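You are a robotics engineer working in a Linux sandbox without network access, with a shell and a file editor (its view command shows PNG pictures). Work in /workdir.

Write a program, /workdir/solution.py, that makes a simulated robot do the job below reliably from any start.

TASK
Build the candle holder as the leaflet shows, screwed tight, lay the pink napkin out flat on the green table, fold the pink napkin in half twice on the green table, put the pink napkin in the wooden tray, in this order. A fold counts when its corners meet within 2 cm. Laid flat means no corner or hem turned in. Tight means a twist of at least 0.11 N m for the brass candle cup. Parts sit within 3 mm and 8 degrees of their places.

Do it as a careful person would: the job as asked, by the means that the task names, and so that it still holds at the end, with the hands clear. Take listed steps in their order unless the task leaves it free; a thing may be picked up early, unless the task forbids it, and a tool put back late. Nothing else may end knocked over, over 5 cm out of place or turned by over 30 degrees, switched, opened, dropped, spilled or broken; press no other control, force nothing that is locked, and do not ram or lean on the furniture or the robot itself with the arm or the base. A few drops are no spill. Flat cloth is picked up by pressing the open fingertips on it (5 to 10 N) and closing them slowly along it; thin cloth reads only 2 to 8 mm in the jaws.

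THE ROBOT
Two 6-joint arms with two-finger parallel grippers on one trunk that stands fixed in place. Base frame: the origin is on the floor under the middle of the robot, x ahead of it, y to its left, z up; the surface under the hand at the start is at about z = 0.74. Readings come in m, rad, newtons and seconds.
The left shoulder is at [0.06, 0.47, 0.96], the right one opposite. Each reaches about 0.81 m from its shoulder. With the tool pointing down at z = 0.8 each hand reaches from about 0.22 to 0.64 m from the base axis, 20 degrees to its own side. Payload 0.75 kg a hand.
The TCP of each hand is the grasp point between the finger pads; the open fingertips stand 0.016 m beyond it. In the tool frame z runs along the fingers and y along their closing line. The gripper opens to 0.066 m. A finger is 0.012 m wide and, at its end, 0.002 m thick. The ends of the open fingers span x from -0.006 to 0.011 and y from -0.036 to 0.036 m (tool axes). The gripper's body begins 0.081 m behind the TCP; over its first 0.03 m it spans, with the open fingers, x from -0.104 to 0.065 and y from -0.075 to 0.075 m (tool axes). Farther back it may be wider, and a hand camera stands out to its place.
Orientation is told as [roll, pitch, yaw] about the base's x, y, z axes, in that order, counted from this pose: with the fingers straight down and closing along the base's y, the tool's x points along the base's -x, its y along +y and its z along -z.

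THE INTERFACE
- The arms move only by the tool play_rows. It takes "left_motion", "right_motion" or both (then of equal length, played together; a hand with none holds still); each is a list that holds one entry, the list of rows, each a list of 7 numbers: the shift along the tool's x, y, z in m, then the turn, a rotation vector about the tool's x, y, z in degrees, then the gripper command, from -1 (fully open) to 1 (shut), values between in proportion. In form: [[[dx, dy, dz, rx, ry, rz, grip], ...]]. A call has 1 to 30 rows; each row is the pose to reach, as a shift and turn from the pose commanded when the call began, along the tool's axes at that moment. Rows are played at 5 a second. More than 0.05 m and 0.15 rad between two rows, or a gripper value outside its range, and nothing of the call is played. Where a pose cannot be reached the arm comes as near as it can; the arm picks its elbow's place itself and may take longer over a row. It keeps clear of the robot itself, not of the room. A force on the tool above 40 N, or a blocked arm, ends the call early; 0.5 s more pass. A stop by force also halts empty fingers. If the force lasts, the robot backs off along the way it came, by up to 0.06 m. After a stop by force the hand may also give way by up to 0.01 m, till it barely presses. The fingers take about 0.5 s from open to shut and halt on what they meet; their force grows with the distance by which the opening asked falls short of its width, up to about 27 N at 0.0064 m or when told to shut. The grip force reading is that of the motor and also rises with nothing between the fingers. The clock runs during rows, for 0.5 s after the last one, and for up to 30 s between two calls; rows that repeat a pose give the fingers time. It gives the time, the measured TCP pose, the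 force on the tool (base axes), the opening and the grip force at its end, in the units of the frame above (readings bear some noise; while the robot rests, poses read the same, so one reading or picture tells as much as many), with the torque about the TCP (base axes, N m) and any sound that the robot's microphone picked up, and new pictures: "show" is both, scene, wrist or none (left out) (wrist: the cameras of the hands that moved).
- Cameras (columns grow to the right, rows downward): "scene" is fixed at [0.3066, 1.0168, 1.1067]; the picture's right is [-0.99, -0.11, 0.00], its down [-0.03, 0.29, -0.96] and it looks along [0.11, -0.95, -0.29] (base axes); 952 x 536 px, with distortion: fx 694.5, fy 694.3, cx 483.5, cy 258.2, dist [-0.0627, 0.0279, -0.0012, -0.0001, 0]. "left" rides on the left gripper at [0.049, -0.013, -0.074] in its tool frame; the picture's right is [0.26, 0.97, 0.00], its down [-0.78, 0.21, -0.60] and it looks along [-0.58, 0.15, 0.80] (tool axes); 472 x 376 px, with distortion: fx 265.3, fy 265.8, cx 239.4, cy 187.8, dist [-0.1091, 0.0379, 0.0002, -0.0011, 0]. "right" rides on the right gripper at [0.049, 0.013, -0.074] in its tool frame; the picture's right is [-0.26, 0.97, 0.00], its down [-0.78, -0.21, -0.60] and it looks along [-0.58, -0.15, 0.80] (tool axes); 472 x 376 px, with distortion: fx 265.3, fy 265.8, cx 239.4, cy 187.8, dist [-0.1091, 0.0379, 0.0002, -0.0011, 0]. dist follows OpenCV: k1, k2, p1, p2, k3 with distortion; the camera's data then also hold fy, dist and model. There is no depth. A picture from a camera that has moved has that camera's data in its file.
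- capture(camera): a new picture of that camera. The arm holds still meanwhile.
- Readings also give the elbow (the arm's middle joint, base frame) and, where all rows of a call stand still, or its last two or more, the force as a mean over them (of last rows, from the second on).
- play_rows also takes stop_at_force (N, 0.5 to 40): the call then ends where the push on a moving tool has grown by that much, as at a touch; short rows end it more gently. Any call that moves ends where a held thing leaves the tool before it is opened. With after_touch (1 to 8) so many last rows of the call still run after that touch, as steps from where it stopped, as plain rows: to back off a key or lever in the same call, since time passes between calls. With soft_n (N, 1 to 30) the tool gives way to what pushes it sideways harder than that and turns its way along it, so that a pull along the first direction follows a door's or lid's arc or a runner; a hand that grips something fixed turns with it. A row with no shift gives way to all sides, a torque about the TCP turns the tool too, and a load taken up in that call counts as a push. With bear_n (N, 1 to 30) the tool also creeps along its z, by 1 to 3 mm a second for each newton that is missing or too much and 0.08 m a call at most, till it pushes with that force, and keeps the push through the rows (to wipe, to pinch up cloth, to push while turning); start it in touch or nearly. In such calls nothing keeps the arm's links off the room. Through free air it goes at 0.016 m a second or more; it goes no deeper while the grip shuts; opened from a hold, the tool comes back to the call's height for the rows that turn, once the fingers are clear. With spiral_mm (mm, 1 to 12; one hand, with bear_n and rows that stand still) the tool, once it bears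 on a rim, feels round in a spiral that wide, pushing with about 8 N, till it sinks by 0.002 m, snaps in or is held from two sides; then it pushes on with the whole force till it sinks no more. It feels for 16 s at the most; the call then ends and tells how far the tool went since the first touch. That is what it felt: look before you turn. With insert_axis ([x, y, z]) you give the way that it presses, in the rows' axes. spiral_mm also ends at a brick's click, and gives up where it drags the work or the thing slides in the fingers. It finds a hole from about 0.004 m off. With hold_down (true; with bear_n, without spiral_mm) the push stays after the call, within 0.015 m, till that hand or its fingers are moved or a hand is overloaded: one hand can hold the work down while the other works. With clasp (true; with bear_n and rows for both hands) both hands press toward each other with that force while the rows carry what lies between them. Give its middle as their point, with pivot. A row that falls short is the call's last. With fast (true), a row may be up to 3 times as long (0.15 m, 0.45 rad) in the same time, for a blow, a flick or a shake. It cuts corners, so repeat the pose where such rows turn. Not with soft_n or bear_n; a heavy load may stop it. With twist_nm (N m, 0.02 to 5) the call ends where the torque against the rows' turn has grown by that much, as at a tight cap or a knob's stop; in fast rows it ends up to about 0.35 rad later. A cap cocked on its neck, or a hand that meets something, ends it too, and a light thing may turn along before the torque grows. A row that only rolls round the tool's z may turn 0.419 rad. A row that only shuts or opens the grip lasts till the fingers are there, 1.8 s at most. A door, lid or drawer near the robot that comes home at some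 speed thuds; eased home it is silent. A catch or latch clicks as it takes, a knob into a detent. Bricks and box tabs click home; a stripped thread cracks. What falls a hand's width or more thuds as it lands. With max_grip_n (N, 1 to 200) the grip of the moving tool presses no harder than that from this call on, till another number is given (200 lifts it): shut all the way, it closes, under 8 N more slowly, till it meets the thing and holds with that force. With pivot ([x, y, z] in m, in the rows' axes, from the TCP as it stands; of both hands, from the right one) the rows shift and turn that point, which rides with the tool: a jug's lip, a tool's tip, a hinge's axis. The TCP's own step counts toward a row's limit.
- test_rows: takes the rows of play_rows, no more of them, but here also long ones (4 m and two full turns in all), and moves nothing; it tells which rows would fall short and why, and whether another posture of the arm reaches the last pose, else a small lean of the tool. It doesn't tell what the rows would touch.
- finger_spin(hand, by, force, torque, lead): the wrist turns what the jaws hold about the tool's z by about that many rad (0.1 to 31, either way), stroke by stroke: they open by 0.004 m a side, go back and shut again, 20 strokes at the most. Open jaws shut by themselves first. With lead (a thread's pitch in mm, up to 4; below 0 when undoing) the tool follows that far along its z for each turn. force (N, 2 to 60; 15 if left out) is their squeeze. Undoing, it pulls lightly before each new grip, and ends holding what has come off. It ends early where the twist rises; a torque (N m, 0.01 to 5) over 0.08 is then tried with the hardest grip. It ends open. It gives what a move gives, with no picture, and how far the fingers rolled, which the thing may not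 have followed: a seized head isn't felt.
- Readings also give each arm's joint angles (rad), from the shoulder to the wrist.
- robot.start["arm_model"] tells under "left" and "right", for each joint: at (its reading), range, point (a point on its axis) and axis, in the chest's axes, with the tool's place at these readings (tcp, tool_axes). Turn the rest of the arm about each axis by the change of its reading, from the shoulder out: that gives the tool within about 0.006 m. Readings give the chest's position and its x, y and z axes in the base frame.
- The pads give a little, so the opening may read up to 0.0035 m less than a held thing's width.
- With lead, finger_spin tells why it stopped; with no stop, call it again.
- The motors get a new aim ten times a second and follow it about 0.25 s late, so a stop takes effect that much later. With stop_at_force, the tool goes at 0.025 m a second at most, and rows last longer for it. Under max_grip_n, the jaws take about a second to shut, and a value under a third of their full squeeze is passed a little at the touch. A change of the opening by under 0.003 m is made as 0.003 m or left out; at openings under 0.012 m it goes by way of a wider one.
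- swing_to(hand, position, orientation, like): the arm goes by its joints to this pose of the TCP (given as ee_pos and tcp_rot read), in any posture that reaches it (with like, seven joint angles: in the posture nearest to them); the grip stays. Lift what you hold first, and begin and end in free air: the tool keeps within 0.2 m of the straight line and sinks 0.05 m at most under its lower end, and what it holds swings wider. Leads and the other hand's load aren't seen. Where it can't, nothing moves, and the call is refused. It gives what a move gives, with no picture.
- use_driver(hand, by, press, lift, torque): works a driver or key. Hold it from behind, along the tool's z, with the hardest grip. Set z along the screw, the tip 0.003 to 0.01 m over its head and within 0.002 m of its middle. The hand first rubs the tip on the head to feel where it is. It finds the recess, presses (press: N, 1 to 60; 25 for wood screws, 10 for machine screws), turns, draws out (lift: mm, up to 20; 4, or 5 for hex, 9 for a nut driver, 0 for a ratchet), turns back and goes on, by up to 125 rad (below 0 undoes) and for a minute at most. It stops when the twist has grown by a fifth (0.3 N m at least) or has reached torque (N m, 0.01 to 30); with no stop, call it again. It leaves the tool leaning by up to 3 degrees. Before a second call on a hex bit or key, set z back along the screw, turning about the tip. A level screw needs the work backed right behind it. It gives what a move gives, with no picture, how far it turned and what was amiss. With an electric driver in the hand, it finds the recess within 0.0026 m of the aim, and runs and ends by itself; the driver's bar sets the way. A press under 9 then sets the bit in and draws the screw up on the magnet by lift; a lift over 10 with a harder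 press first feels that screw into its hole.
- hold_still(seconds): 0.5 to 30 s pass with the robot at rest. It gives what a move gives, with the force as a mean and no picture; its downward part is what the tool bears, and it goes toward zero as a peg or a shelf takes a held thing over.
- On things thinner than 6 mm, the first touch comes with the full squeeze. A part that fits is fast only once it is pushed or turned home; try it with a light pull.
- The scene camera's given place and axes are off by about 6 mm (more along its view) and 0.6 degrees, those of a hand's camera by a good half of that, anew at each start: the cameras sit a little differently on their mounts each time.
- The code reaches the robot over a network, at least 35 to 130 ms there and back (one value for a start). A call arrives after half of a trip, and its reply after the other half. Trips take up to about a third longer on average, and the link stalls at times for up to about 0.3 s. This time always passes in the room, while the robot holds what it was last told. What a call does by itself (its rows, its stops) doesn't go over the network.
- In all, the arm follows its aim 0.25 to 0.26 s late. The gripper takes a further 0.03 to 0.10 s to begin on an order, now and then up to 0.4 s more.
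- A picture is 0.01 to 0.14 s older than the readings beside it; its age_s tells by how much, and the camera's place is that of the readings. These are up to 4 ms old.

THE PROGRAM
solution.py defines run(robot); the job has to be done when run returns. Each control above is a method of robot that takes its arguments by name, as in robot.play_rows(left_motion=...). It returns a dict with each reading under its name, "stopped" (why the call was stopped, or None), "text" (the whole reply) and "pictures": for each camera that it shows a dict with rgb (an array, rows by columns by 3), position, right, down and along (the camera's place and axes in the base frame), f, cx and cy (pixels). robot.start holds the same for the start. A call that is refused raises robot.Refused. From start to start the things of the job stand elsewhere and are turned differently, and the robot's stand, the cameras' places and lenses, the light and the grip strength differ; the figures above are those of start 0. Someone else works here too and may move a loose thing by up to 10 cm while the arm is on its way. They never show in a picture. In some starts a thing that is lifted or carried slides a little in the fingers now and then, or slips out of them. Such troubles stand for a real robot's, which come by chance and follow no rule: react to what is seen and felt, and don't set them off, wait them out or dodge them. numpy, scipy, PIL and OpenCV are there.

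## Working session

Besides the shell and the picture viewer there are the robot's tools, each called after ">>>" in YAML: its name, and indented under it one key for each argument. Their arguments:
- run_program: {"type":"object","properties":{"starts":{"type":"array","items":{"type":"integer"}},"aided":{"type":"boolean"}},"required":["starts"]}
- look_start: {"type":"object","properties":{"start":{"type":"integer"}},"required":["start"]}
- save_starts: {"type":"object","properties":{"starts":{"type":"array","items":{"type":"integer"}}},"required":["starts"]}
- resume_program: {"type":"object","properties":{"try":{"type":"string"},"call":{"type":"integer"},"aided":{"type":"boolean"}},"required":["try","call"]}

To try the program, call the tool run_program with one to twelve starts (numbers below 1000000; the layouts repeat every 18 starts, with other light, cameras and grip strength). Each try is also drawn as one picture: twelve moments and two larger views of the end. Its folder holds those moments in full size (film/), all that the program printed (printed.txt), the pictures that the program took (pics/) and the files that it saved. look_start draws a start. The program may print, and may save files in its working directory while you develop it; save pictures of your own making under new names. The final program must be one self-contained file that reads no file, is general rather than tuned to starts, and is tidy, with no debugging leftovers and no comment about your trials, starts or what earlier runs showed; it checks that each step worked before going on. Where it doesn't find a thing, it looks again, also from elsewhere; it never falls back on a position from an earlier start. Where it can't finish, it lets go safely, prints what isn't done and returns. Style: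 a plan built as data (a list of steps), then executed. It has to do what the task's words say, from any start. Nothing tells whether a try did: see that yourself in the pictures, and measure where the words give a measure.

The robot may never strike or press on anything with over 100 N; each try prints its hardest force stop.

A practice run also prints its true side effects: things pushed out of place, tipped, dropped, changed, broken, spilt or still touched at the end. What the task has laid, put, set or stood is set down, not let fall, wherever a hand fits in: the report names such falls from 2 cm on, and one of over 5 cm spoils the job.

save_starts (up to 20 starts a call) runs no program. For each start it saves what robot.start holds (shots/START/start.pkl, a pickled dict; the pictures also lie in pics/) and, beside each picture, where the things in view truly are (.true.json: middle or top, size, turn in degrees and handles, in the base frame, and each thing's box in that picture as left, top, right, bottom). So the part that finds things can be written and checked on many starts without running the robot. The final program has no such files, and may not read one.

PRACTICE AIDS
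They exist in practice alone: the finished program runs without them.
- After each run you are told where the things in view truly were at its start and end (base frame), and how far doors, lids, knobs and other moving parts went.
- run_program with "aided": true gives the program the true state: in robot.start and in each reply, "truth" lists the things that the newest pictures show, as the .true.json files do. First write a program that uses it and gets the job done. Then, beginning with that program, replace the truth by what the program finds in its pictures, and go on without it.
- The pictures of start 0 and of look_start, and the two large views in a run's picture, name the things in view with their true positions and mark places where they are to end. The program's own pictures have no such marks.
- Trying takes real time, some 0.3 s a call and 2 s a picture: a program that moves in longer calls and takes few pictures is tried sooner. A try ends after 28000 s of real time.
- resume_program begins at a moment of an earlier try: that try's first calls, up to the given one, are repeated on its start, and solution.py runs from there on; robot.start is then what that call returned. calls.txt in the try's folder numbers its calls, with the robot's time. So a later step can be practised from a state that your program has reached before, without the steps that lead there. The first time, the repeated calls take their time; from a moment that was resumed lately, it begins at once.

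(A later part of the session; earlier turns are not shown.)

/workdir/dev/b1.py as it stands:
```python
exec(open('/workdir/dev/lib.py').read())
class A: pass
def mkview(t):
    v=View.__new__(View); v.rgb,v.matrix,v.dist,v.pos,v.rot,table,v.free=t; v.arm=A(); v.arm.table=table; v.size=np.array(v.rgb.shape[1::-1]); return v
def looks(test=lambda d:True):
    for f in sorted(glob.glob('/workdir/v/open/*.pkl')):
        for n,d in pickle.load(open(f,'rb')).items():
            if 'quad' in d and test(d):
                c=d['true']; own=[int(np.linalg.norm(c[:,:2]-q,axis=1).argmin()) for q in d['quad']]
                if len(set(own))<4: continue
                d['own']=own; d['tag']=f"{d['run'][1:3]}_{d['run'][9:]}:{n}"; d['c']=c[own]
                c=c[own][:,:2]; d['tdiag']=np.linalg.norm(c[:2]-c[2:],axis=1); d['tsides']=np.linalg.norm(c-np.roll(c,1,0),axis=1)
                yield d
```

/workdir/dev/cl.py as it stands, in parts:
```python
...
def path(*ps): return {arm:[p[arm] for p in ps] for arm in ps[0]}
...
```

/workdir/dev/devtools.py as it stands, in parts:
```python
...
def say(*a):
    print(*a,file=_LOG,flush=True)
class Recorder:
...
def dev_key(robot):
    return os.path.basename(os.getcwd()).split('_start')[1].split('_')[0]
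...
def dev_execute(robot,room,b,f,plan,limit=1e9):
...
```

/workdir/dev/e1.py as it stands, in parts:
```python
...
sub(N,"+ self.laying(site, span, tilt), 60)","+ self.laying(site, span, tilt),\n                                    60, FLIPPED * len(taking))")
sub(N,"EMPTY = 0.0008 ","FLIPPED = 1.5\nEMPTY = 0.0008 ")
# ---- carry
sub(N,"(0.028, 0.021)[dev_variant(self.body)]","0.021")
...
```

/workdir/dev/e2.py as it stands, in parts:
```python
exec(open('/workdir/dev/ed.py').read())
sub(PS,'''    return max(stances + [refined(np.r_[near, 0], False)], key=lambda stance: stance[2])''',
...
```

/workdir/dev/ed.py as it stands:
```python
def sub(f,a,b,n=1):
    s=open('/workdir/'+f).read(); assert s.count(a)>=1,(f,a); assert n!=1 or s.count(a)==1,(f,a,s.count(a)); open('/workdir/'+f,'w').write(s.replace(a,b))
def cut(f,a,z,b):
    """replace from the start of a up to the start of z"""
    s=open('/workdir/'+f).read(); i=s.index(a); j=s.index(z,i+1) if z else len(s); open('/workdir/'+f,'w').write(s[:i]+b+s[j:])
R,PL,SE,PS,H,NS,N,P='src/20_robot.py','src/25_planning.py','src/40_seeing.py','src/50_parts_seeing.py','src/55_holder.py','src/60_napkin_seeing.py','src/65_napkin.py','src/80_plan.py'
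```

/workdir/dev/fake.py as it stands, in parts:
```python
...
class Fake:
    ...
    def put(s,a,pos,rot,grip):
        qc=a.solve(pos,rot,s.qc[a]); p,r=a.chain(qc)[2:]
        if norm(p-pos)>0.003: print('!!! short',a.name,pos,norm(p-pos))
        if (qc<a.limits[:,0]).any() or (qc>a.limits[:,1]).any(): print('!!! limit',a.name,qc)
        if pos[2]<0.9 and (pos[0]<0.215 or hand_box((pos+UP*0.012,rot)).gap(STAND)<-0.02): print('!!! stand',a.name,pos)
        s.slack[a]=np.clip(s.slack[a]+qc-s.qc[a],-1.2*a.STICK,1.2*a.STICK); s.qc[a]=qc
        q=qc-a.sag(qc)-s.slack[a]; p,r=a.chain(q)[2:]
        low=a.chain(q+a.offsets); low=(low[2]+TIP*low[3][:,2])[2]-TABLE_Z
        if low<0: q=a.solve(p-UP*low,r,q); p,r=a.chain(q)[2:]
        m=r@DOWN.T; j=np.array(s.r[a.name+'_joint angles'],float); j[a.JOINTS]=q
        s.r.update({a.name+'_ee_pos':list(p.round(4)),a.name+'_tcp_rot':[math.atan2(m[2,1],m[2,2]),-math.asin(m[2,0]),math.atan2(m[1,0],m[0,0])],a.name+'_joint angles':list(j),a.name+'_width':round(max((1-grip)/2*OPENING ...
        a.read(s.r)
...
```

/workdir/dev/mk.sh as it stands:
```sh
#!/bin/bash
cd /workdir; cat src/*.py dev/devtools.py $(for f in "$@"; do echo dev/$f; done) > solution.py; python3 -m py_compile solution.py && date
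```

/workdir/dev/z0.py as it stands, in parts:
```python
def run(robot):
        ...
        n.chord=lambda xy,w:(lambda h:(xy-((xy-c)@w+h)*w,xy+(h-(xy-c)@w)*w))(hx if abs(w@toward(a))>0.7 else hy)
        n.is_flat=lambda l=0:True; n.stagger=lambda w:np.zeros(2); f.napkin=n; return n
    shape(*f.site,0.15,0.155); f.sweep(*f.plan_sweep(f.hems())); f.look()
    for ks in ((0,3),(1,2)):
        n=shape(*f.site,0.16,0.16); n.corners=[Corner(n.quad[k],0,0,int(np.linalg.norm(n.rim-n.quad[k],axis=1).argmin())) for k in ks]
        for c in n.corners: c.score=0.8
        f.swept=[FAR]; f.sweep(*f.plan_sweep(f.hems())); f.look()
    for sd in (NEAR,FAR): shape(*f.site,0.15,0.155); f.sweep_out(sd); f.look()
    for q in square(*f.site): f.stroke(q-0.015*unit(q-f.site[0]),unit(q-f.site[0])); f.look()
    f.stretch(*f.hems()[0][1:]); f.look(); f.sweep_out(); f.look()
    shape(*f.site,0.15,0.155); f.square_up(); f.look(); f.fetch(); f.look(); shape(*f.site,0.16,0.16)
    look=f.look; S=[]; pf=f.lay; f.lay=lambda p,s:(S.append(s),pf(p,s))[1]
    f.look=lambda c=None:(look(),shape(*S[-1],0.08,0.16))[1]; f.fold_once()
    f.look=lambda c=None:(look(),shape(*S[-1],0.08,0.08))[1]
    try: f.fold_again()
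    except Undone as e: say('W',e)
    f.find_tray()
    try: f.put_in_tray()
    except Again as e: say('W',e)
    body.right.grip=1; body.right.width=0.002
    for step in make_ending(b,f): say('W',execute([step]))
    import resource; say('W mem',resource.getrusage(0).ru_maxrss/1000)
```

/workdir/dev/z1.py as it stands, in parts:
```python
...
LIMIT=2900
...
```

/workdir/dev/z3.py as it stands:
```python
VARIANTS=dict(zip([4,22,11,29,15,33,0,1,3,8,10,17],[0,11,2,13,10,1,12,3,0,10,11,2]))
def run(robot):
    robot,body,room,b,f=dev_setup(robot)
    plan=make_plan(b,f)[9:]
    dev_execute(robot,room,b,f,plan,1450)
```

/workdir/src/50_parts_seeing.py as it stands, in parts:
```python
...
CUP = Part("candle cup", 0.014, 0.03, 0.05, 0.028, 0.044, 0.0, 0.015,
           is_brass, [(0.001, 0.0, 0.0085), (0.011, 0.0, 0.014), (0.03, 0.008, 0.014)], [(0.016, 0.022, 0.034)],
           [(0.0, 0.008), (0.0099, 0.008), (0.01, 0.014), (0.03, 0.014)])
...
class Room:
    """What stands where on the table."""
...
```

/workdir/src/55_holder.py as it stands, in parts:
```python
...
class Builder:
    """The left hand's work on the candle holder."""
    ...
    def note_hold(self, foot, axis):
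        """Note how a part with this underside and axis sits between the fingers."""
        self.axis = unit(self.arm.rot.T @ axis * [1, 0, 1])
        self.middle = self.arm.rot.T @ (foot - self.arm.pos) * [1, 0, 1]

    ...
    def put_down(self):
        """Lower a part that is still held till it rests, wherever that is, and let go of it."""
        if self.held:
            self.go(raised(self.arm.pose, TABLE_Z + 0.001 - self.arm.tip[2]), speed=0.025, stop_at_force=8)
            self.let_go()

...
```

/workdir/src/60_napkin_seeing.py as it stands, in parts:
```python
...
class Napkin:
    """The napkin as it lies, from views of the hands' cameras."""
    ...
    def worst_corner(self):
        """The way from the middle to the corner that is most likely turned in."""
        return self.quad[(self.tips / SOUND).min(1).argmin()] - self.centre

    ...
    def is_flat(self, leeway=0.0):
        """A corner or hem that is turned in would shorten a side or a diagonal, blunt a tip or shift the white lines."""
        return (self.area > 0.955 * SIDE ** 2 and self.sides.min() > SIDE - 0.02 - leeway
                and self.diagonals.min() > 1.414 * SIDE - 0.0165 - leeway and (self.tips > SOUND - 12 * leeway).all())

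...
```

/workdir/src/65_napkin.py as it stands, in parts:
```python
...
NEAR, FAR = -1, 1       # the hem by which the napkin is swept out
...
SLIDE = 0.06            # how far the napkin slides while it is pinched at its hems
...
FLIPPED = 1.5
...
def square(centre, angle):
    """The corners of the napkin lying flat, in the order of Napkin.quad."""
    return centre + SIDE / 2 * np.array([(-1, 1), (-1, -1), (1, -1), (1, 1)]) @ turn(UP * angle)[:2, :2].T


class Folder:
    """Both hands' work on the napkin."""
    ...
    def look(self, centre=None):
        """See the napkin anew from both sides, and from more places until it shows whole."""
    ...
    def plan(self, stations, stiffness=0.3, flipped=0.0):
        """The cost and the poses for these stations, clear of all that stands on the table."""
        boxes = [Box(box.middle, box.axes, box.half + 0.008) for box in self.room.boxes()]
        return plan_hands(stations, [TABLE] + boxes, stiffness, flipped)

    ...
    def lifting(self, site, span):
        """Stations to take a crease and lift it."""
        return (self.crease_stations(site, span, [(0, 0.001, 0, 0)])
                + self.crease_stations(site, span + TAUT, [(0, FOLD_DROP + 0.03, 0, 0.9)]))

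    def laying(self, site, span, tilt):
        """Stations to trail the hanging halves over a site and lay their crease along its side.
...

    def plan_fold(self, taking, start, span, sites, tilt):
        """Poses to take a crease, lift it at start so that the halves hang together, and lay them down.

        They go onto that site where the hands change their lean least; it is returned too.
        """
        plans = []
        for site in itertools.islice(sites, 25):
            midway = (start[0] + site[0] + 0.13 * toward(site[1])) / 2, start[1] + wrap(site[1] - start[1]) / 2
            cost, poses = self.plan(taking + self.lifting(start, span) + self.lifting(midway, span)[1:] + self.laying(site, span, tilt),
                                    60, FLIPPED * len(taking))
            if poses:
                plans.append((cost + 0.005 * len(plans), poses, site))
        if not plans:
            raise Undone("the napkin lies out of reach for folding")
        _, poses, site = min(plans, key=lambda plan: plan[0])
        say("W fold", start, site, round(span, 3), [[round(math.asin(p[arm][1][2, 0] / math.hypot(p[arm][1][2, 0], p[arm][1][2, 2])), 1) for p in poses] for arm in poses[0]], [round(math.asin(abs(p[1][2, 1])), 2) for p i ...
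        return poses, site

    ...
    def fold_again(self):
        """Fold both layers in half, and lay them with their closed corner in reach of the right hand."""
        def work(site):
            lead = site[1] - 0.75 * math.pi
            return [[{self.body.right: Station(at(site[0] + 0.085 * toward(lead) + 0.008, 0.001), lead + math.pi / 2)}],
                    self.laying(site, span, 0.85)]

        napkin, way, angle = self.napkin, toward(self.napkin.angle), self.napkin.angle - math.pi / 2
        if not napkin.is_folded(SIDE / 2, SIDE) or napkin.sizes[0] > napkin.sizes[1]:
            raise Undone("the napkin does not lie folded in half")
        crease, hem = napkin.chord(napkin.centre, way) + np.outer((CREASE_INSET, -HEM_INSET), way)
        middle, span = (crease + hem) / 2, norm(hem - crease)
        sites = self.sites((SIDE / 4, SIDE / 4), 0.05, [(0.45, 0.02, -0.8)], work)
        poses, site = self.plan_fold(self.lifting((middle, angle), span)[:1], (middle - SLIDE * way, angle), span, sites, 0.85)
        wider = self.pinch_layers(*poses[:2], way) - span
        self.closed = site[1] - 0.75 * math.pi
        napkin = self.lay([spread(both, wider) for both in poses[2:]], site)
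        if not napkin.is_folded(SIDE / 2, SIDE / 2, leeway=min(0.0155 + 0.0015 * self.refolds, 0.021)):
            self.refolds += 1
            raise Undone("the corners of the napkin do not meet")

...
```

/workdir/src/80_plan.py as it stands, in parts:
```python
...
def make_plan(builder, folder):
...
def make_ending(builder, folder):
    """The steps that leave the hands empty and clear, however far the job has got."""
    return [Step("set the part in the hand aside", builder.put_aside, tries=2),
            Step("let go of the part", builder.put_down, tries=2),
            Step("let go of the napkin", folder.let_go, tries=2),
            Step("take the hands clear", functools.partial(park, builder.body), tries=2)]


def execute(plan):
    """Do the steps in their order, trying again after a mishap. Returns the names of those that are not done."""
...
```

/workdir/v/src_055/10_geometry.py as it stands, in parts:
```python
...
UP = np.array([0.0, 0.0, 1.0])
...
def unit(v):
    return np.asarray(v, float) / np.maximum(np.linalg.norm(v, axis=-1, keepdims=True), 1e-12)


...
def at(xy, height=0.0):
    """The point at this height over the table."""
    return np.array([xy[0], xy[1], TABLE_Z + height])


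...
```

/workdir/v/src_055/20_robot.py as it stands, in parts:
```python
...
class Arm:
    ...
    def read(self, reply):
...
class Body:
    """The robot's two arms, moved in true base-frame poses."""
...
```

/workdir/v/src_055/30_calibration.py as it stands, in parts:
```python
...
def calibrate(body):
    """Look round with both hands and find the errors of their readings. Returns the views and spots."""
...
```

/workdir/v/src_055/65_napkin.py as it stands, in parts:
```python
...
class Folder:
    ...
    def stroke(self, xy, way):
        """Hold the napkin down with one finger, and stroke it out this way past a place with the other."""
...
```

```bash
cd /workdir; ls runs/055_start18 | grep -v -E "nap|state"; ls runs/055_start18/pics | tail -5; ls runs/055_start18/pics | wc -l; tail -3 runs/055_start18/calls.txt | cut -c1-300; cat runs/055_start18/printed.txt; du -sh runs; df -h . | tail -1; sed -n 1,20p src/10_geometry.py; cat src/30_calibration.py
```

```text
calls.txt
dev.txt
film
film.png
log.pkl
pics
printed.txt
solution.py
508_scene.png
514_right.json
514_right.png
516_right.json
516_right.png
236
470 723.1 s play_rows
471 723.2 s capture
472 725.8 s play_rows
left: [] rt 1773
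11G	runs
/dev/vda        252G   14G   68G  17% /
import dataclasses
import functools
import itertools
import math

import cv2
import numpy as np

TABLE_Z = 0.74          # height of the table top
TIP = 0.016             # the fingertips stand this far beyond the TCP
OPENING = 0.066         # widest gap of the fingers
DOWN = np.diag([-1.0, 1.0, -1.0])
UP = np.array([0.0, 0.0, 1.0])


class Failed(Exception):
    """A step could not be done."""


class Again(Failed):
# --------------------------------------------------------------------------------------------
# Calibration: the errors of the joint readings and camera mounts, from views of the room
# --------------------------------------------------------------------------------------------

# Edges of the end of an open finger, in tool axes: its back, its end and its inner side.
FINGER_EDGES = np.array([[[0.0105, 0.0412, 0.004], [0.0077, 0.0374, TIP]],
                         [[0.0077, 0.033, TIP], [-0.0016, 0.033, TIP]],
                         [[-0.0016, 0.033, TIP], [-0.0088, 0.035, -0.004]]])


def pick(image, pixels):
    """Values of an image at a 2-D array of fractional pixels."""
    pixels = np.asarray(pixels, np.float32)
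    return cv2.remap(image, pixels[..., 0], pixels[..., 1], cv2.INTER_LINEAR, borderMode=cv2.BORDER_REPLICATE)


def find_edges(image, pixels, normals, reach):
    """How far along each normal the image rises most steeply, and by how much it rises there."""
    steps = np.arange(-reach, reach + 0.01, 0.25)
    line = pixels[:, None] + normals[:, None] * steps[:, None]
    rise = np.maximum(pick(image, line + normals[:, None]) - pick(image, line - normals[:, None]), 0)
    near = np.abs(steps - steps[rise.argmax(1)][:, None]) <= 1.5
    weight = near * np.maximum(rise - rise.max(1, keepdims=True) / 2, 0) + 1e-9
    return (weight * steps).sum(1) / weight.sum(1), rise.max(1)


def fit_mount(views):
    """The camera's shift on its mount, from where the open fingertips stand in these views."""
    view = views[0]
    image = np.percentile([v.rgb.max(2) for v in views], 75, axis=0).astype(np.float32)
    tcp, tool = view.joints[2:]
    share = np.linspace(0.2, 0.8, 9)[:, None]
    edges = np.array([(a + share * (b - a)) * [1, side, 1] for side in (-1, 1) for a, b in FINGER_EDGES])
    view.pos, view.rot = view.told

    def outline(shift):
        return view.project(tcp + (edges - shift) @ tool.T)

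    along = np.diff(outline(np.zeros(3))[:, [0, -1]], axis=1)[:, 0]
    normals = np.repeat([unit(across(d)) * side for d, side in zip(along, [-1] * 3 + [1] * 3)], 9, axis=0)
    soft = np.log(cv2.GaussianBlur(image, (0, 0), 1) + 10)

    def contrast(shift):
        pixels = outline(shift).reshape(1, -1, 2)
        return (pick(soft, pixels + 3 * normals) - pick(soft, pixels - 3 * normals)).mean()

    grid = np.arange(-0.012, 0.012, 0.001)
    shift = max((np.array([x, y, z]) for x in grid for y in grid for z in (-0.005, 0, 0.005)), key=contrast)
    for reach in (6, 4, 3, 2, 2):
        pixels = outline(shift).reshape(-1, 2)
        miss = find_edges(image, pixels, normals, reach)[0]
        slope = np.array([((outline(shift + d).reshape(-1, 2) - pixels) * normals).sum(1) for d in np.eye(3) * 1e-4]).T
        weight = 1 / np.sqrt(1 + (3 * miss / reach) ** 2)
        shift = shift + 1e-4 * np.linalg.lstsq(slope * weight[:, None], miss * weight, rcond=None)[0]
    view.place()
    return shift


def finger_mask(view, margin=2):
    """The pixels that the fingers cover."""
    tcp, tool = view.joints[2:]
    mask = np.zeros(view.rgb.shape[:2], np.uint8)
    for side in (-1, 1):
        tip = (FINGER_EDGES.reshape(-1, 3) - [0, (OPENING - view.width) / 2, 0]) * [1, side, 1] - view.arm.mount[:3]
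        local = (tcp + tip @ tool.T - view.told[0]) @ view.told[1]
        pixels = cv2.projectPoints(local, np.zeros(3), np.zeros(3), view.matrix, view.dist)[0][:, 0]
        ends = [pixels[a] + 600 * unit(pixels[a] - pixels[b]) for a, b in ((0, 1), (5, 4))]
        outline = np.r_[[ends[0]], pixels, [ends[1]], [ends[0] + ends[1] - pixels[2]]]
        cv2.fillPoly(mask, [np.round(outline).astype(np.int32)], 1)
    return cv2.dilate(mask, np.ones((2 * margin + 1,) * 2, np.uint8)) > 0


def find_features(view):
    """Rays (camera axes) and descriptors of the distinct spots in a view."""
    grey = cv2.resize(cv2.cvtColor(view.rgb, cv2.COLOR_RGB2GRAY), None, fx=2, fy=2, interpolation=cv2.INTER_CUBIC)
    free = cv2.resize((~finger_mask(view, 8)).astype(np.uint8), None, fx=2, fy=2)
    spots, looks = cv2.SIFT_create(contrastThreshold=0.015).detectAndCompute(grey, free)
    keep = [k for k, spot in enumerate(spots) if spot.size > 3.5]
    if len(keep) < 10:
        return np.zeros((0, 3)), np.zeros((0, 128), np.float32)
    pixels = (np.array([spots[k].pt for k in keep]) + 0.25) / 2 - 0.5
    return view.local_rays(pixels), np.sqrt(looks[keep] / looks[keep].sum(1, keepdims=True))


def match_features(view_a, found_a, view_b, found_b):
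    """Index pairs of features that look alike and can be the same spot on or over the table."""
    if min(len(found_a[0]), len(found_b[0])) < 10:
        return []
    alike = found_a[1] @ found_b[1].T
    a, b = np.arange(len(alike)), alike.argmax(1)
    gaps = np.sqrt(np.maximum(2 - 2 * np.partition(alike, -2, axis=1)[:, -2:], 0))
    keep = (alike.argmax(0)[b] == a) & (gaps[:, 1] < 0.78 * gaps[:, 0])
    a, b = a[keep], b[keep]
    rays_a, rays_b = found_a[0][a] @ view_a.rot.T, found_b[0][b] @ view_b.rot.T
    keep = np.zeros(len(a), bool)
    for z in TABLE_Z + np.arange(-0.01, 0.26, 0.02):
        far_a, far_b = (z - view_a.pos[2]) / rays_a[:, 2], (z - view_b.pos[2]) / rays_b[:, 2]
        apart = view_a.pos + far_a[:, None] * rays_a - view_b.pos - far_b[:, None] * rays_b
        keep |= (far_a > 0) & (far_b > 0) & (far_a < 0.8) & (np.linalg.norm(apart, axis=1) < 0.04 + 0.06 * far_a)
    a, b = a[keep], b[keep]
    if len(a) < 10:
        return []
    flat_a, flat_b = (found[0][k, :2] / found[0][k, 2:] for found, k in ((found_a, a), (found_b, b)))
    agree = cv2.findEssentialMat(flat_a, flat_b, np.eye(3), cv2.RANSAC, 0.999, 0.003)[1]
    if agree is None or agree.sum() < 10:
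        return []
    return list(zip(a[agree[:, 0] > 0], b[agree[:, 0] > 0]))


def find_tracks(views):
    """Spots seen in three views or more, each as a list of (view number, ray in camera axes)."""
    found = [find_features(view) for view in views]
    parent = {}

    def root(node):
        while parent.setdefault(node, node) != node:
            node = parent[node]
        return node

    for i in range(len(views)):
        for j in range(i):
            for a, b in match_features(views[i], found[i], views[j], found[j]):
                parent[root((i, a))] = root((j, b))
    groups = {}
    for node in list(parent):
        groups.setdefault(root(node), []).append(node)
    return [[(i, found[i][0][k]) for i, k in group] for group in groups.values()
            if len({i for i, _ in group}) == len(group) >= 3]


def cross_matrices(v):
    return np.cross(np.eye(3), v[:, None, :])


def adjust(views, tracks, arms):
    """Bundle adjustment of the arms' joint offsets and camera mounts.

    Each view may also lie a little off by itself, for the play in the gears. Returns the
    places of those tracked spots that fit all their sightings.
    """
    count = len(views)
    seen_in = np.array([i for track in tracks for i, _ in track])
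    spot_of = np.array([k for k, track in enumerate(tracks) for _ in track])
    rays = np.array([ray for track in tracks for _, ray in track])
    focal = views[0].matrix[0, 0]
    own = [slice(12 * arms.index(view.arm), 12 * arms.index(view.arm) + 12) for view in views]
    play = [slice(12 * len(arms) + 6 * i, 12 * len(arms) + 6 * i + 6) for i in range(count)]
    spread = np.r_[np.tile([0.04, 0.012, 0.012, 0.06, 0.04, 0.05] + [0.0003] * 3 + [0.004] * 3, len(arms)),
                   np.tile([0.0005] * 3 + [0.0018] * 3, count)]
    expected = np.r_[np.concatenate([np.r_[np.zeros(6), arm.mount[:3], np.zeros(3)] for arm in arms]), np.zeros(6 * count)]
    x, weight = expected.copy(), np.ones(len(rays))

    def summed(values, index, size):
        total = np.zeros((size, *values.shape[1:]))
        np.add.at(total, index, values)
        return total

    for step in range(14):
        places, turns, slope = np.zeros((count, 3)), np.zeros((count, 3, 3)), np.zeros((count, 6, len(x)))
        for i, view in enumerate(views):
            pos, rot = view.placed(*x[own[i]].reshape(2, 6))
            axes, points, tcp, tool = view.joints
            hinges = np.r_[points, np.tile(tcp + TIP * tool[:, 2], (3, 1))]
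            twists = np.c_[np.cross(np.r_[axes, tool.T], pos - hinges), np.r_[axes, tool.T]].T
            places[i], turns[i] = pos + x[play[i]][:3], turn(x[play[i]][3:]) @ rot
            slope[i, :, own[i]] = np.c_[twists[:, :6], np.eye(6, 3) @ tool, twists[:, 6:]]
            slope[i, :, play[i]] = np.eye(6)
        slope = slope.reshape(6 * count, -1)
        sight = np.einsum("nij,nj->ni", turns[seen_in], rays)
        sideways = np.eye(3) - sight[:, :, None] * sight[:, None, :]
        far = np.ones(len(rays))
        for _ in range(2):
            scaled = sideways * (weight / far ** 2)[:, None, None]
            pull = summed(np.einsum("nij,nj->ni", scaled, places[seen_in]), spot_of, len(tracks))
            spots = np.linalg.solve(summed(scaled, spot_of, len(tracks)) + 1e-7 * np.eye(3), pull[..., None])[..., 0]
            line = spots[spot_of] - places[seen_in]
            far = np.maximum(np.linalg.norm(line, axis=1), 0.05)
        line = line / far[:, None]
        miss = (line - sight) * focal
        error = np.linalg.norm(miss, axis=1)
        weight = 1 / (1 + (error / max(0.5, 8 * 0.6 ** step)) ** 2)
        by_spot = (np.eye(3) - line[:, :, None] * line[:, None, :]) * (focal / far)[:, None, None]
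        by_view = np.concatenate([-by_spot, cross_matrices(sight) * focal], 2)
        trust = 4 * weight[:, None, None]
        view_t, spot_t = trust * by_view.transpose(0, 2, 1), trust * by_spot.transpose(0, 2, 1)
        link = np.zeros((count, 6, len(tracks), 3))
        link[seen_in, :, spot_of, :] = view_t @ by_spot
        give = np.linalg.inv(summed(spot_t @ by_spot, spot_of, len(tracks)) + np.eye(3))
        passed = np.einsum("aitj,tjk->aitk", link, give).reshape(6 * count, -1)
        stiff = -passed @ link.reshape(6 * count, -1).T
        for i, block in enumerate(summed(view_t @ by_view, seen_in, count)):
            stiff[6 * i:6 * i + 6, 6 * i:6 * i + 6] += block
        push = (summed(view_t @ miss[..., None], seen_in, count).ravel()
                - passed @ summed(spot_t @ miss[..., None], spot_of, len(tracks)).ravel())
        stiff = slope.T @ stiff @ slope + np.diag(spread ** -2)
        x = x - np.linalg.solve(stiff, slope.T @ push + (x - expected) / spread ** 2)
    for k, arm in enumerate(arms):
        arm.offsets, arm.mount = x[12 * k:12 * k + 12].reshape(2, 6)
    for view in views:
        view.place()
    return spots[summed((error > 1.0).astype(float), spot_of, len(tracks)) == 0]


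# Poses for the first look round: x, y (mirrored for the right hand), height, yaw and lean.
SURVEY = [((0.28, 0.27, 0.30, 0.0, 0.0), (0.28, 0.27, 0.30, -0.2, 0.0)),
          ((0.30, 0.47, 0.27, -0.5, 0.0), (0.36, 0.42, 0.27, -1.0, 0.0)),
          ((0.46, 0.46, 0.20, -1.2, 0.0), (0.48, 0.33, 0.20, -1.3, 0.0)),
          ((0.45, 0.30, 0.17, -0.3, 0.35), None),
          ((0.42, 0.10, 0.17, 0.7, 0.0), None),
          ((0.40, 0.00, 0.18, -0.5, 0.45), None),
          ((0.33, 0.15, 0.23, -0.7, 0.0), None),
          ((0.32, 0.36, 0.26, 0.1, 0.0), (0.33, 0.12, 0.23, -0.7, 0.0)),
          (None, (0.40, 0.00, 0.18, -0.5, 0.45)),
          (None, (0.40, -0.05, 0.20, -0.9, 0.6)),
          (None, (0.40, 0.10, 0.18, 0.1, 0.0))]


def park_pose(arm):
    return at((0.30, 0.42 * arm.side), 0.27), attitude(-0.2 * arm.side)


def park(body):
    """Lift the hands over all that stands on the table, and take them to their sides."""
    low = [arm for arm in body.arms if arm.tip[2] < TABLE_Z + 0.13]
    if low:
        body.move({arm: [raised(arm.pose, TABLE_Z + 0.14 - arm.tip[2])] for arm in low})
    body.travel({arm: park_pose(arm) for arm in body.arms})


def calibrate(body):
    """Look round with both hands and find the errors of their readings. Returns the views and spots."""
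    views = []
    for stops in SURVEY:
        goals = {arm: [(at((stop[0], stop[1] * arm.side), stop[2]), attitude(stop[3] * arm.side, stop[4]))]
                 for arm, stop in zip(body.arms, stops) if stop}
        body.move(goals, grip=-1, rest=2)
        views += [body.view(arm) for arm in goals]
    body.move({arm: [park_pose(arm)] for arm in body.arms})
    for arm in body.arms:
        own = [view for view in views if view.arm is arm]
        arm.mount[:3] = fit_mount(own)
        arm.table = table_colour(own)
    return views, adjust(views, find_tracks(views), body.arms)
```

```bash
cd /workdir; python3 - <<'EOF'
exec(open('/workdir/dev/ed.py').read())
sub(N,"FLIPPED = 1.5\n","")
sub(N,"def plan_fold(self, taking, start, span, sites, tilt):","def plan_fold(self, taking, start, span, sites, tilt, flipped=0.0):")
sub(N,'''            cost, poses = self.plan(taking + self.lifting(start, span) + self.lifting(midway, span)[1:] + self.laying(site, span, tilt),
                                    60, FLIPPED * len(taking))''','''            stations = taking + self.lifting(start, span) + self.lifting(midway, span)[1:] + self.laying(site, span, tilt)
            cost, poses = self.plan(stations, 60, flipped)''')
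sub(N,'''        poses, site = self.plan_fold(self.lifting((middle, angle), span)[:1], (middle - SLIDE * way, angle), span, sites, 0.85)''',
'''        taking = self.lifting((middle, angle), span)[:1]
        poses, site = self.plan_fold(taking, (middle - SLIDE * way, angle), span, sites, 0.85, flipped=1.5)''')
s=open('dev/z0.py').read()
s=s.replace("    for q in square(*f.site): f.stroke(q-0.015*unit(q-f.site[0]),unit(q-f.site[0])); f.look()\n","")
s=s.replace("    body.right.grip=1;","    b.held=CUP; b.note_hold(at(body.left.pos,0.2),UP); b.put_down()\n    body.right.grip=1;")
open('dev/z0.py','w').write(s)
open('dev/z3.py','w').write('''LIMIT=2750
def run(robot):
    robot=Recorder(robot); body=Body(robot)
    room=Room(*calibrate(body))
    if os.path.exists('.link'): pickle.dump([(a.offsets,a.mount,0,a.table) for a in body.arms],open(f'/workdir/dev/cal/{dev_key(robot)}.pkl','wb'))
    b=Builder(body,room); f=Folder(body,room)
    dev_execute(robot,room,b,f,make_plan(b,f),LIMIT)
    if time.time()-robot.t0<LIMIT-550 and f.closed is not None:
        say('W ROUND 2'); f.swept=[FAR,FAR]; f.refolds=0
        dev_execute(robot,room,b,f,make_plan(b,f)[11:],LIMIT)
    for step in make_ending(b,f): execute([step])
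''')
EOF
dev/mk.sh z2.py z0.py; time RUN=038_start11 VAR=0 python3 dev/fake.py 038_start11 2,3,5,6,8,9,17,19,21,22 2>&1 | grep -E '!!!|Error|^W|File' | cut -c1-170 | tail -50
cat > dev/b13.py <<'EOF'
exec(open('/workdir/dev/b1.py').read())
cv2.setNumThreads(1); import time
R=[]; t=time.time()
for d in looks(lambda d:d['area']>0.945 and d['sides'].min()>0.29):
    nap=Napkin([mkview(t) for t in d['views']],d['true'].mean(0)[:2],0.24); R.append((1000*d['tdiag'].min(),nap.is_flat(),nap.is_flat(0.0035),nap.is_flat(0.007))); nap.worst_corner()
X=np.array(R,float); td=X[:,0]
for k in (1,2,3): print([f"{int(X[(td>=lo)&(td<hi),k].sum())}/{int(((td>=lo)&(td<hi)).sum())}" for lo,hi in ((0,432),(432,440),(440,444),(444,447),(447,450),(450,470))])
EOF
python3 dev/b13.py
```

```text
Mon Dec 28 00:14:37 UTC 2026
W sweep -1 319 0 1.57 5.06 [34, 34] [ 0.2861 -0.148 ] [ 0.5379 -0.148 ] 
W pinch [0.002] [0.002] [0.002, 0.002]
W carried [0.002, 0.002] [[436, 31, 1], [473, -26, 8], [392, -87, 1], [309, 135, 1]]
W carried [0.002, 0.002] [[436, 31, 1], [473, -26, 8], [392, -87, 1], [309, 135, 1]]
W carried [0.002, 0.002] [[436, 31, 1], [473, -26, 8], [392, -87, 1], [309, 135, 1]]
W sweep -1 308 0 0.0 4.0 [34, 31] [0.274 0.121] [ 0.274 -0.122] over
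W pinch [0.002] [0.002] [0.002, 0.002]
W carried [0.002, 0.002] [[436, 31, 1], [473, -26, 8], [392, -87, 1], [309, 135, 1]]
W carried [0.002, 0.002] [[436, 31, 1], [473, -26, 8], [392, -87, 1], [309, 135, 1]]
W carried [0.002, 0.002] [[436, 31, 1], [473, -26, 8], [392, -87, 1], [309, 135, 1]]
W sweep 1 308 0 0.0 0.81 [40, 31] [0.55 0.12] [ 0.55  -0.117] over
W pinch [0.002] [0.002] [0.002, 0.002]
W carried [0.002, 0.002] [[436, 31, 1], [473, -26, 8], [392, -87, 1], [309, 135, 1]]
W carried [0.002, 0.002] [[436, 31, 1], [473, -26, 8], [392, -87, 1], [309, 135, 1]]
W carried [0.002, 0.002] [[436, 31, 1], [473, -26, 8], [392, -87, 1], [309, 135, 1]]
W stretch [0.4437 0.0969] [ 0.4337 -0.0254] 0.5
W down [array([ 0.,  0., -2.]), array([ 0., -1., -3.])] [array([ 1., -0., -0.]), array([ 0., -0., -1.])]
W slid [array([-1.,  1., -1.]), array([-1., -1., -2.])] [array([ 1., -0., -0.]), array([ 0., -0., -1.])]
W sweep 1 326 0 -0.09 3.67 [55, 34] [0.4431 0.0937] [ 0.4328 -0.0256] 
W pinch [0.002] [0.002] [0.002, 0.002]
W carried [0.002, 0.002] [[436, 31, 1], [473, -26, 8], [392, -87, 1], [309, 135, 1]]
W carried [0.002, 0.002] [[436, 31, 1], [473, -26, 8], [392, -87, 1], [309, 135, 1]]
W carried [0.002, 0.002] [[436, 31, 1], [473, -26, 8], [392, -87, 1], [309, 135, 1]]
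W square 1 0.2 (array([0.412, 0.   ]), 0.0)
W down [array([-0.,  1., -1.]), array([-2., -1., -2.])] [array([ 1., -0., -0.]), array([ 0., -0., -1.])]
W slid [array([-1.,  1., -1.]), array([-3., -1., -2.])] [array([ 1., -0., -0.]), array([ 0., -0., -1.])]
W fetch [ 0.448 -0.012] 0.0 0.0
W pinch [0.002] [0.002] [0.002]
W carried [0.002] [[436, 31, 1], [473, -26, 8], [392, -87, 1], [309, 135, 1]]
W fold (array([0.412, 0.   ]), 0.0) (array([0.4425, 0.075 ]), 0.18000000000000002) 0.286 [[-0.0, -0.0, -0.0, -0.0, -0.0, -0.0, -0.0], [-0.1, -0.1, -0.1, -0.1, -0.1, -0.1,
W line left [0. 0.]
W line right [-0.  0.]
W e [array([ 2.8, -3.1,  1.3]), array([2.4, 2.6, 1.4])]
W e [array([-0.6,  0.6,  1.2]), array([ 0. , -0.2,  1.7])]
W pinch [0.002] [0.002] [0.002, 0.002]
W carried [0.002, 0.002] [[436, 31, 1], [473, -26, 8], [392, -87, 1], [309, 135, 1]]
W carried [0.002, 0.002] [[436, 31, 1], [473, -26, 8], [392, -87, 1], [309, 135, 1]]
W fold (array([0.3736, 0.0625]), -1.3907963313516944) (array([0.45 , 0.036]), -0.9) 0.136 [[-0.0, 0.1, 0.1, 0.1, 0.1, 0.1, 0.1, 0.1], [-0.5, -0.4, -0.4, -0.4, -0.4, -0.4,
W line left [-0.0194 -0.0051]
W line right [-0.0172 -0.0174]
W e [array([2.4, 3. , 1.3]), array([ 4.8, -3.6,  2.8])]
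W e [array([0.3, 0.3, 1.3]), array([2.7, 0.3, 3.8])]
W pinch [0.002] [0.002] [0.002]
W slid None [array([-3.,  3., -1.]), array([0., 1., 1.])] [array([ 1., -0., -0.]), array([ 0., -0., -1.])] 0.014 0.002 16
W pinch [0.002] [0.002] [0.002]
W held 0.002 0.002 [[436, 31, 1], [473, -26, 8], [392, -87, 1], [309, 135, 1]]
  File "/workdir/dev/fake.py", line 58, in <module>
  File "<string>", line 2789, in run_
  File "<string>", line 2450, in fold_again
  File "<string>", line 2189, in pinch_layers
['0/37', '0/32', '3/24', '4/21', '24/40', '70/75']
['1/37', '1/32', '7/24', '12/21', '35/40', '73/75']
['2/37', '1/32', '10/24', '16/21', '36/40', '73/75']
real	0m51.425s
user	0m53.294s
sys	0m2.415s
```

```bash
cd /workdir; sed -i 's/OPENING,0.002),4)/OPENING,0.003),4)/' dev/fake.py; RUN=038_start11 VAR=0 python3 dev/fake.py 038_start11 2,3,5,6,8,9,17,19,21,22 2>&1 | grep -E '!!!|Error|^W|File' | cut -c1-170 | awk '/!!!|Error|File/{print;next}{a[NR]=$0}END{for(i=NR-16;i<=NR;i++)print a[i]}'; dev/mk.sh z3.py; cp -r src v/src_056
```

```text
W carried [0.003, 0.003] [[436, 31, 1], [473, -26, 8], [392, -87, 1], [309, 135, 1]]
W tray (array([ 0.4112, -0.3309]), 0.0) (array([ 0.4221, -0.3539]), 0.08353500772786558) [0.422, -0.355, 0.754]
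W carry kind -3.26 [[2.84, -0.4, -0.86, 0.07, 0.0], [2.96, -0.2, -0.77, 0.02, 0.0]]
W pinch [0.003] [0.003] [0.003]
W carried [0.003] [[436, 31, 1], [473, -26, 8], [392, -87, 1], [309, 135, 1]]
W carried [0.003] [[436, 31, 1], [473, -26, 8], [392, -87, 1], [309, 135, 1]]
W carried [0.003] [[436, 31, 1], [473, -26, 8], [392, -87, 1], [309, 135, 1]]
W the napkin is not in view
W STEP set the part in the hand aside
W []
W STEP let go of the part
W []
W STEP let go of the napkin
W []
W STEP take the hands clear
W []
W mem 807.088
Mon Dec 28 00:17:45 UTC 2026
```

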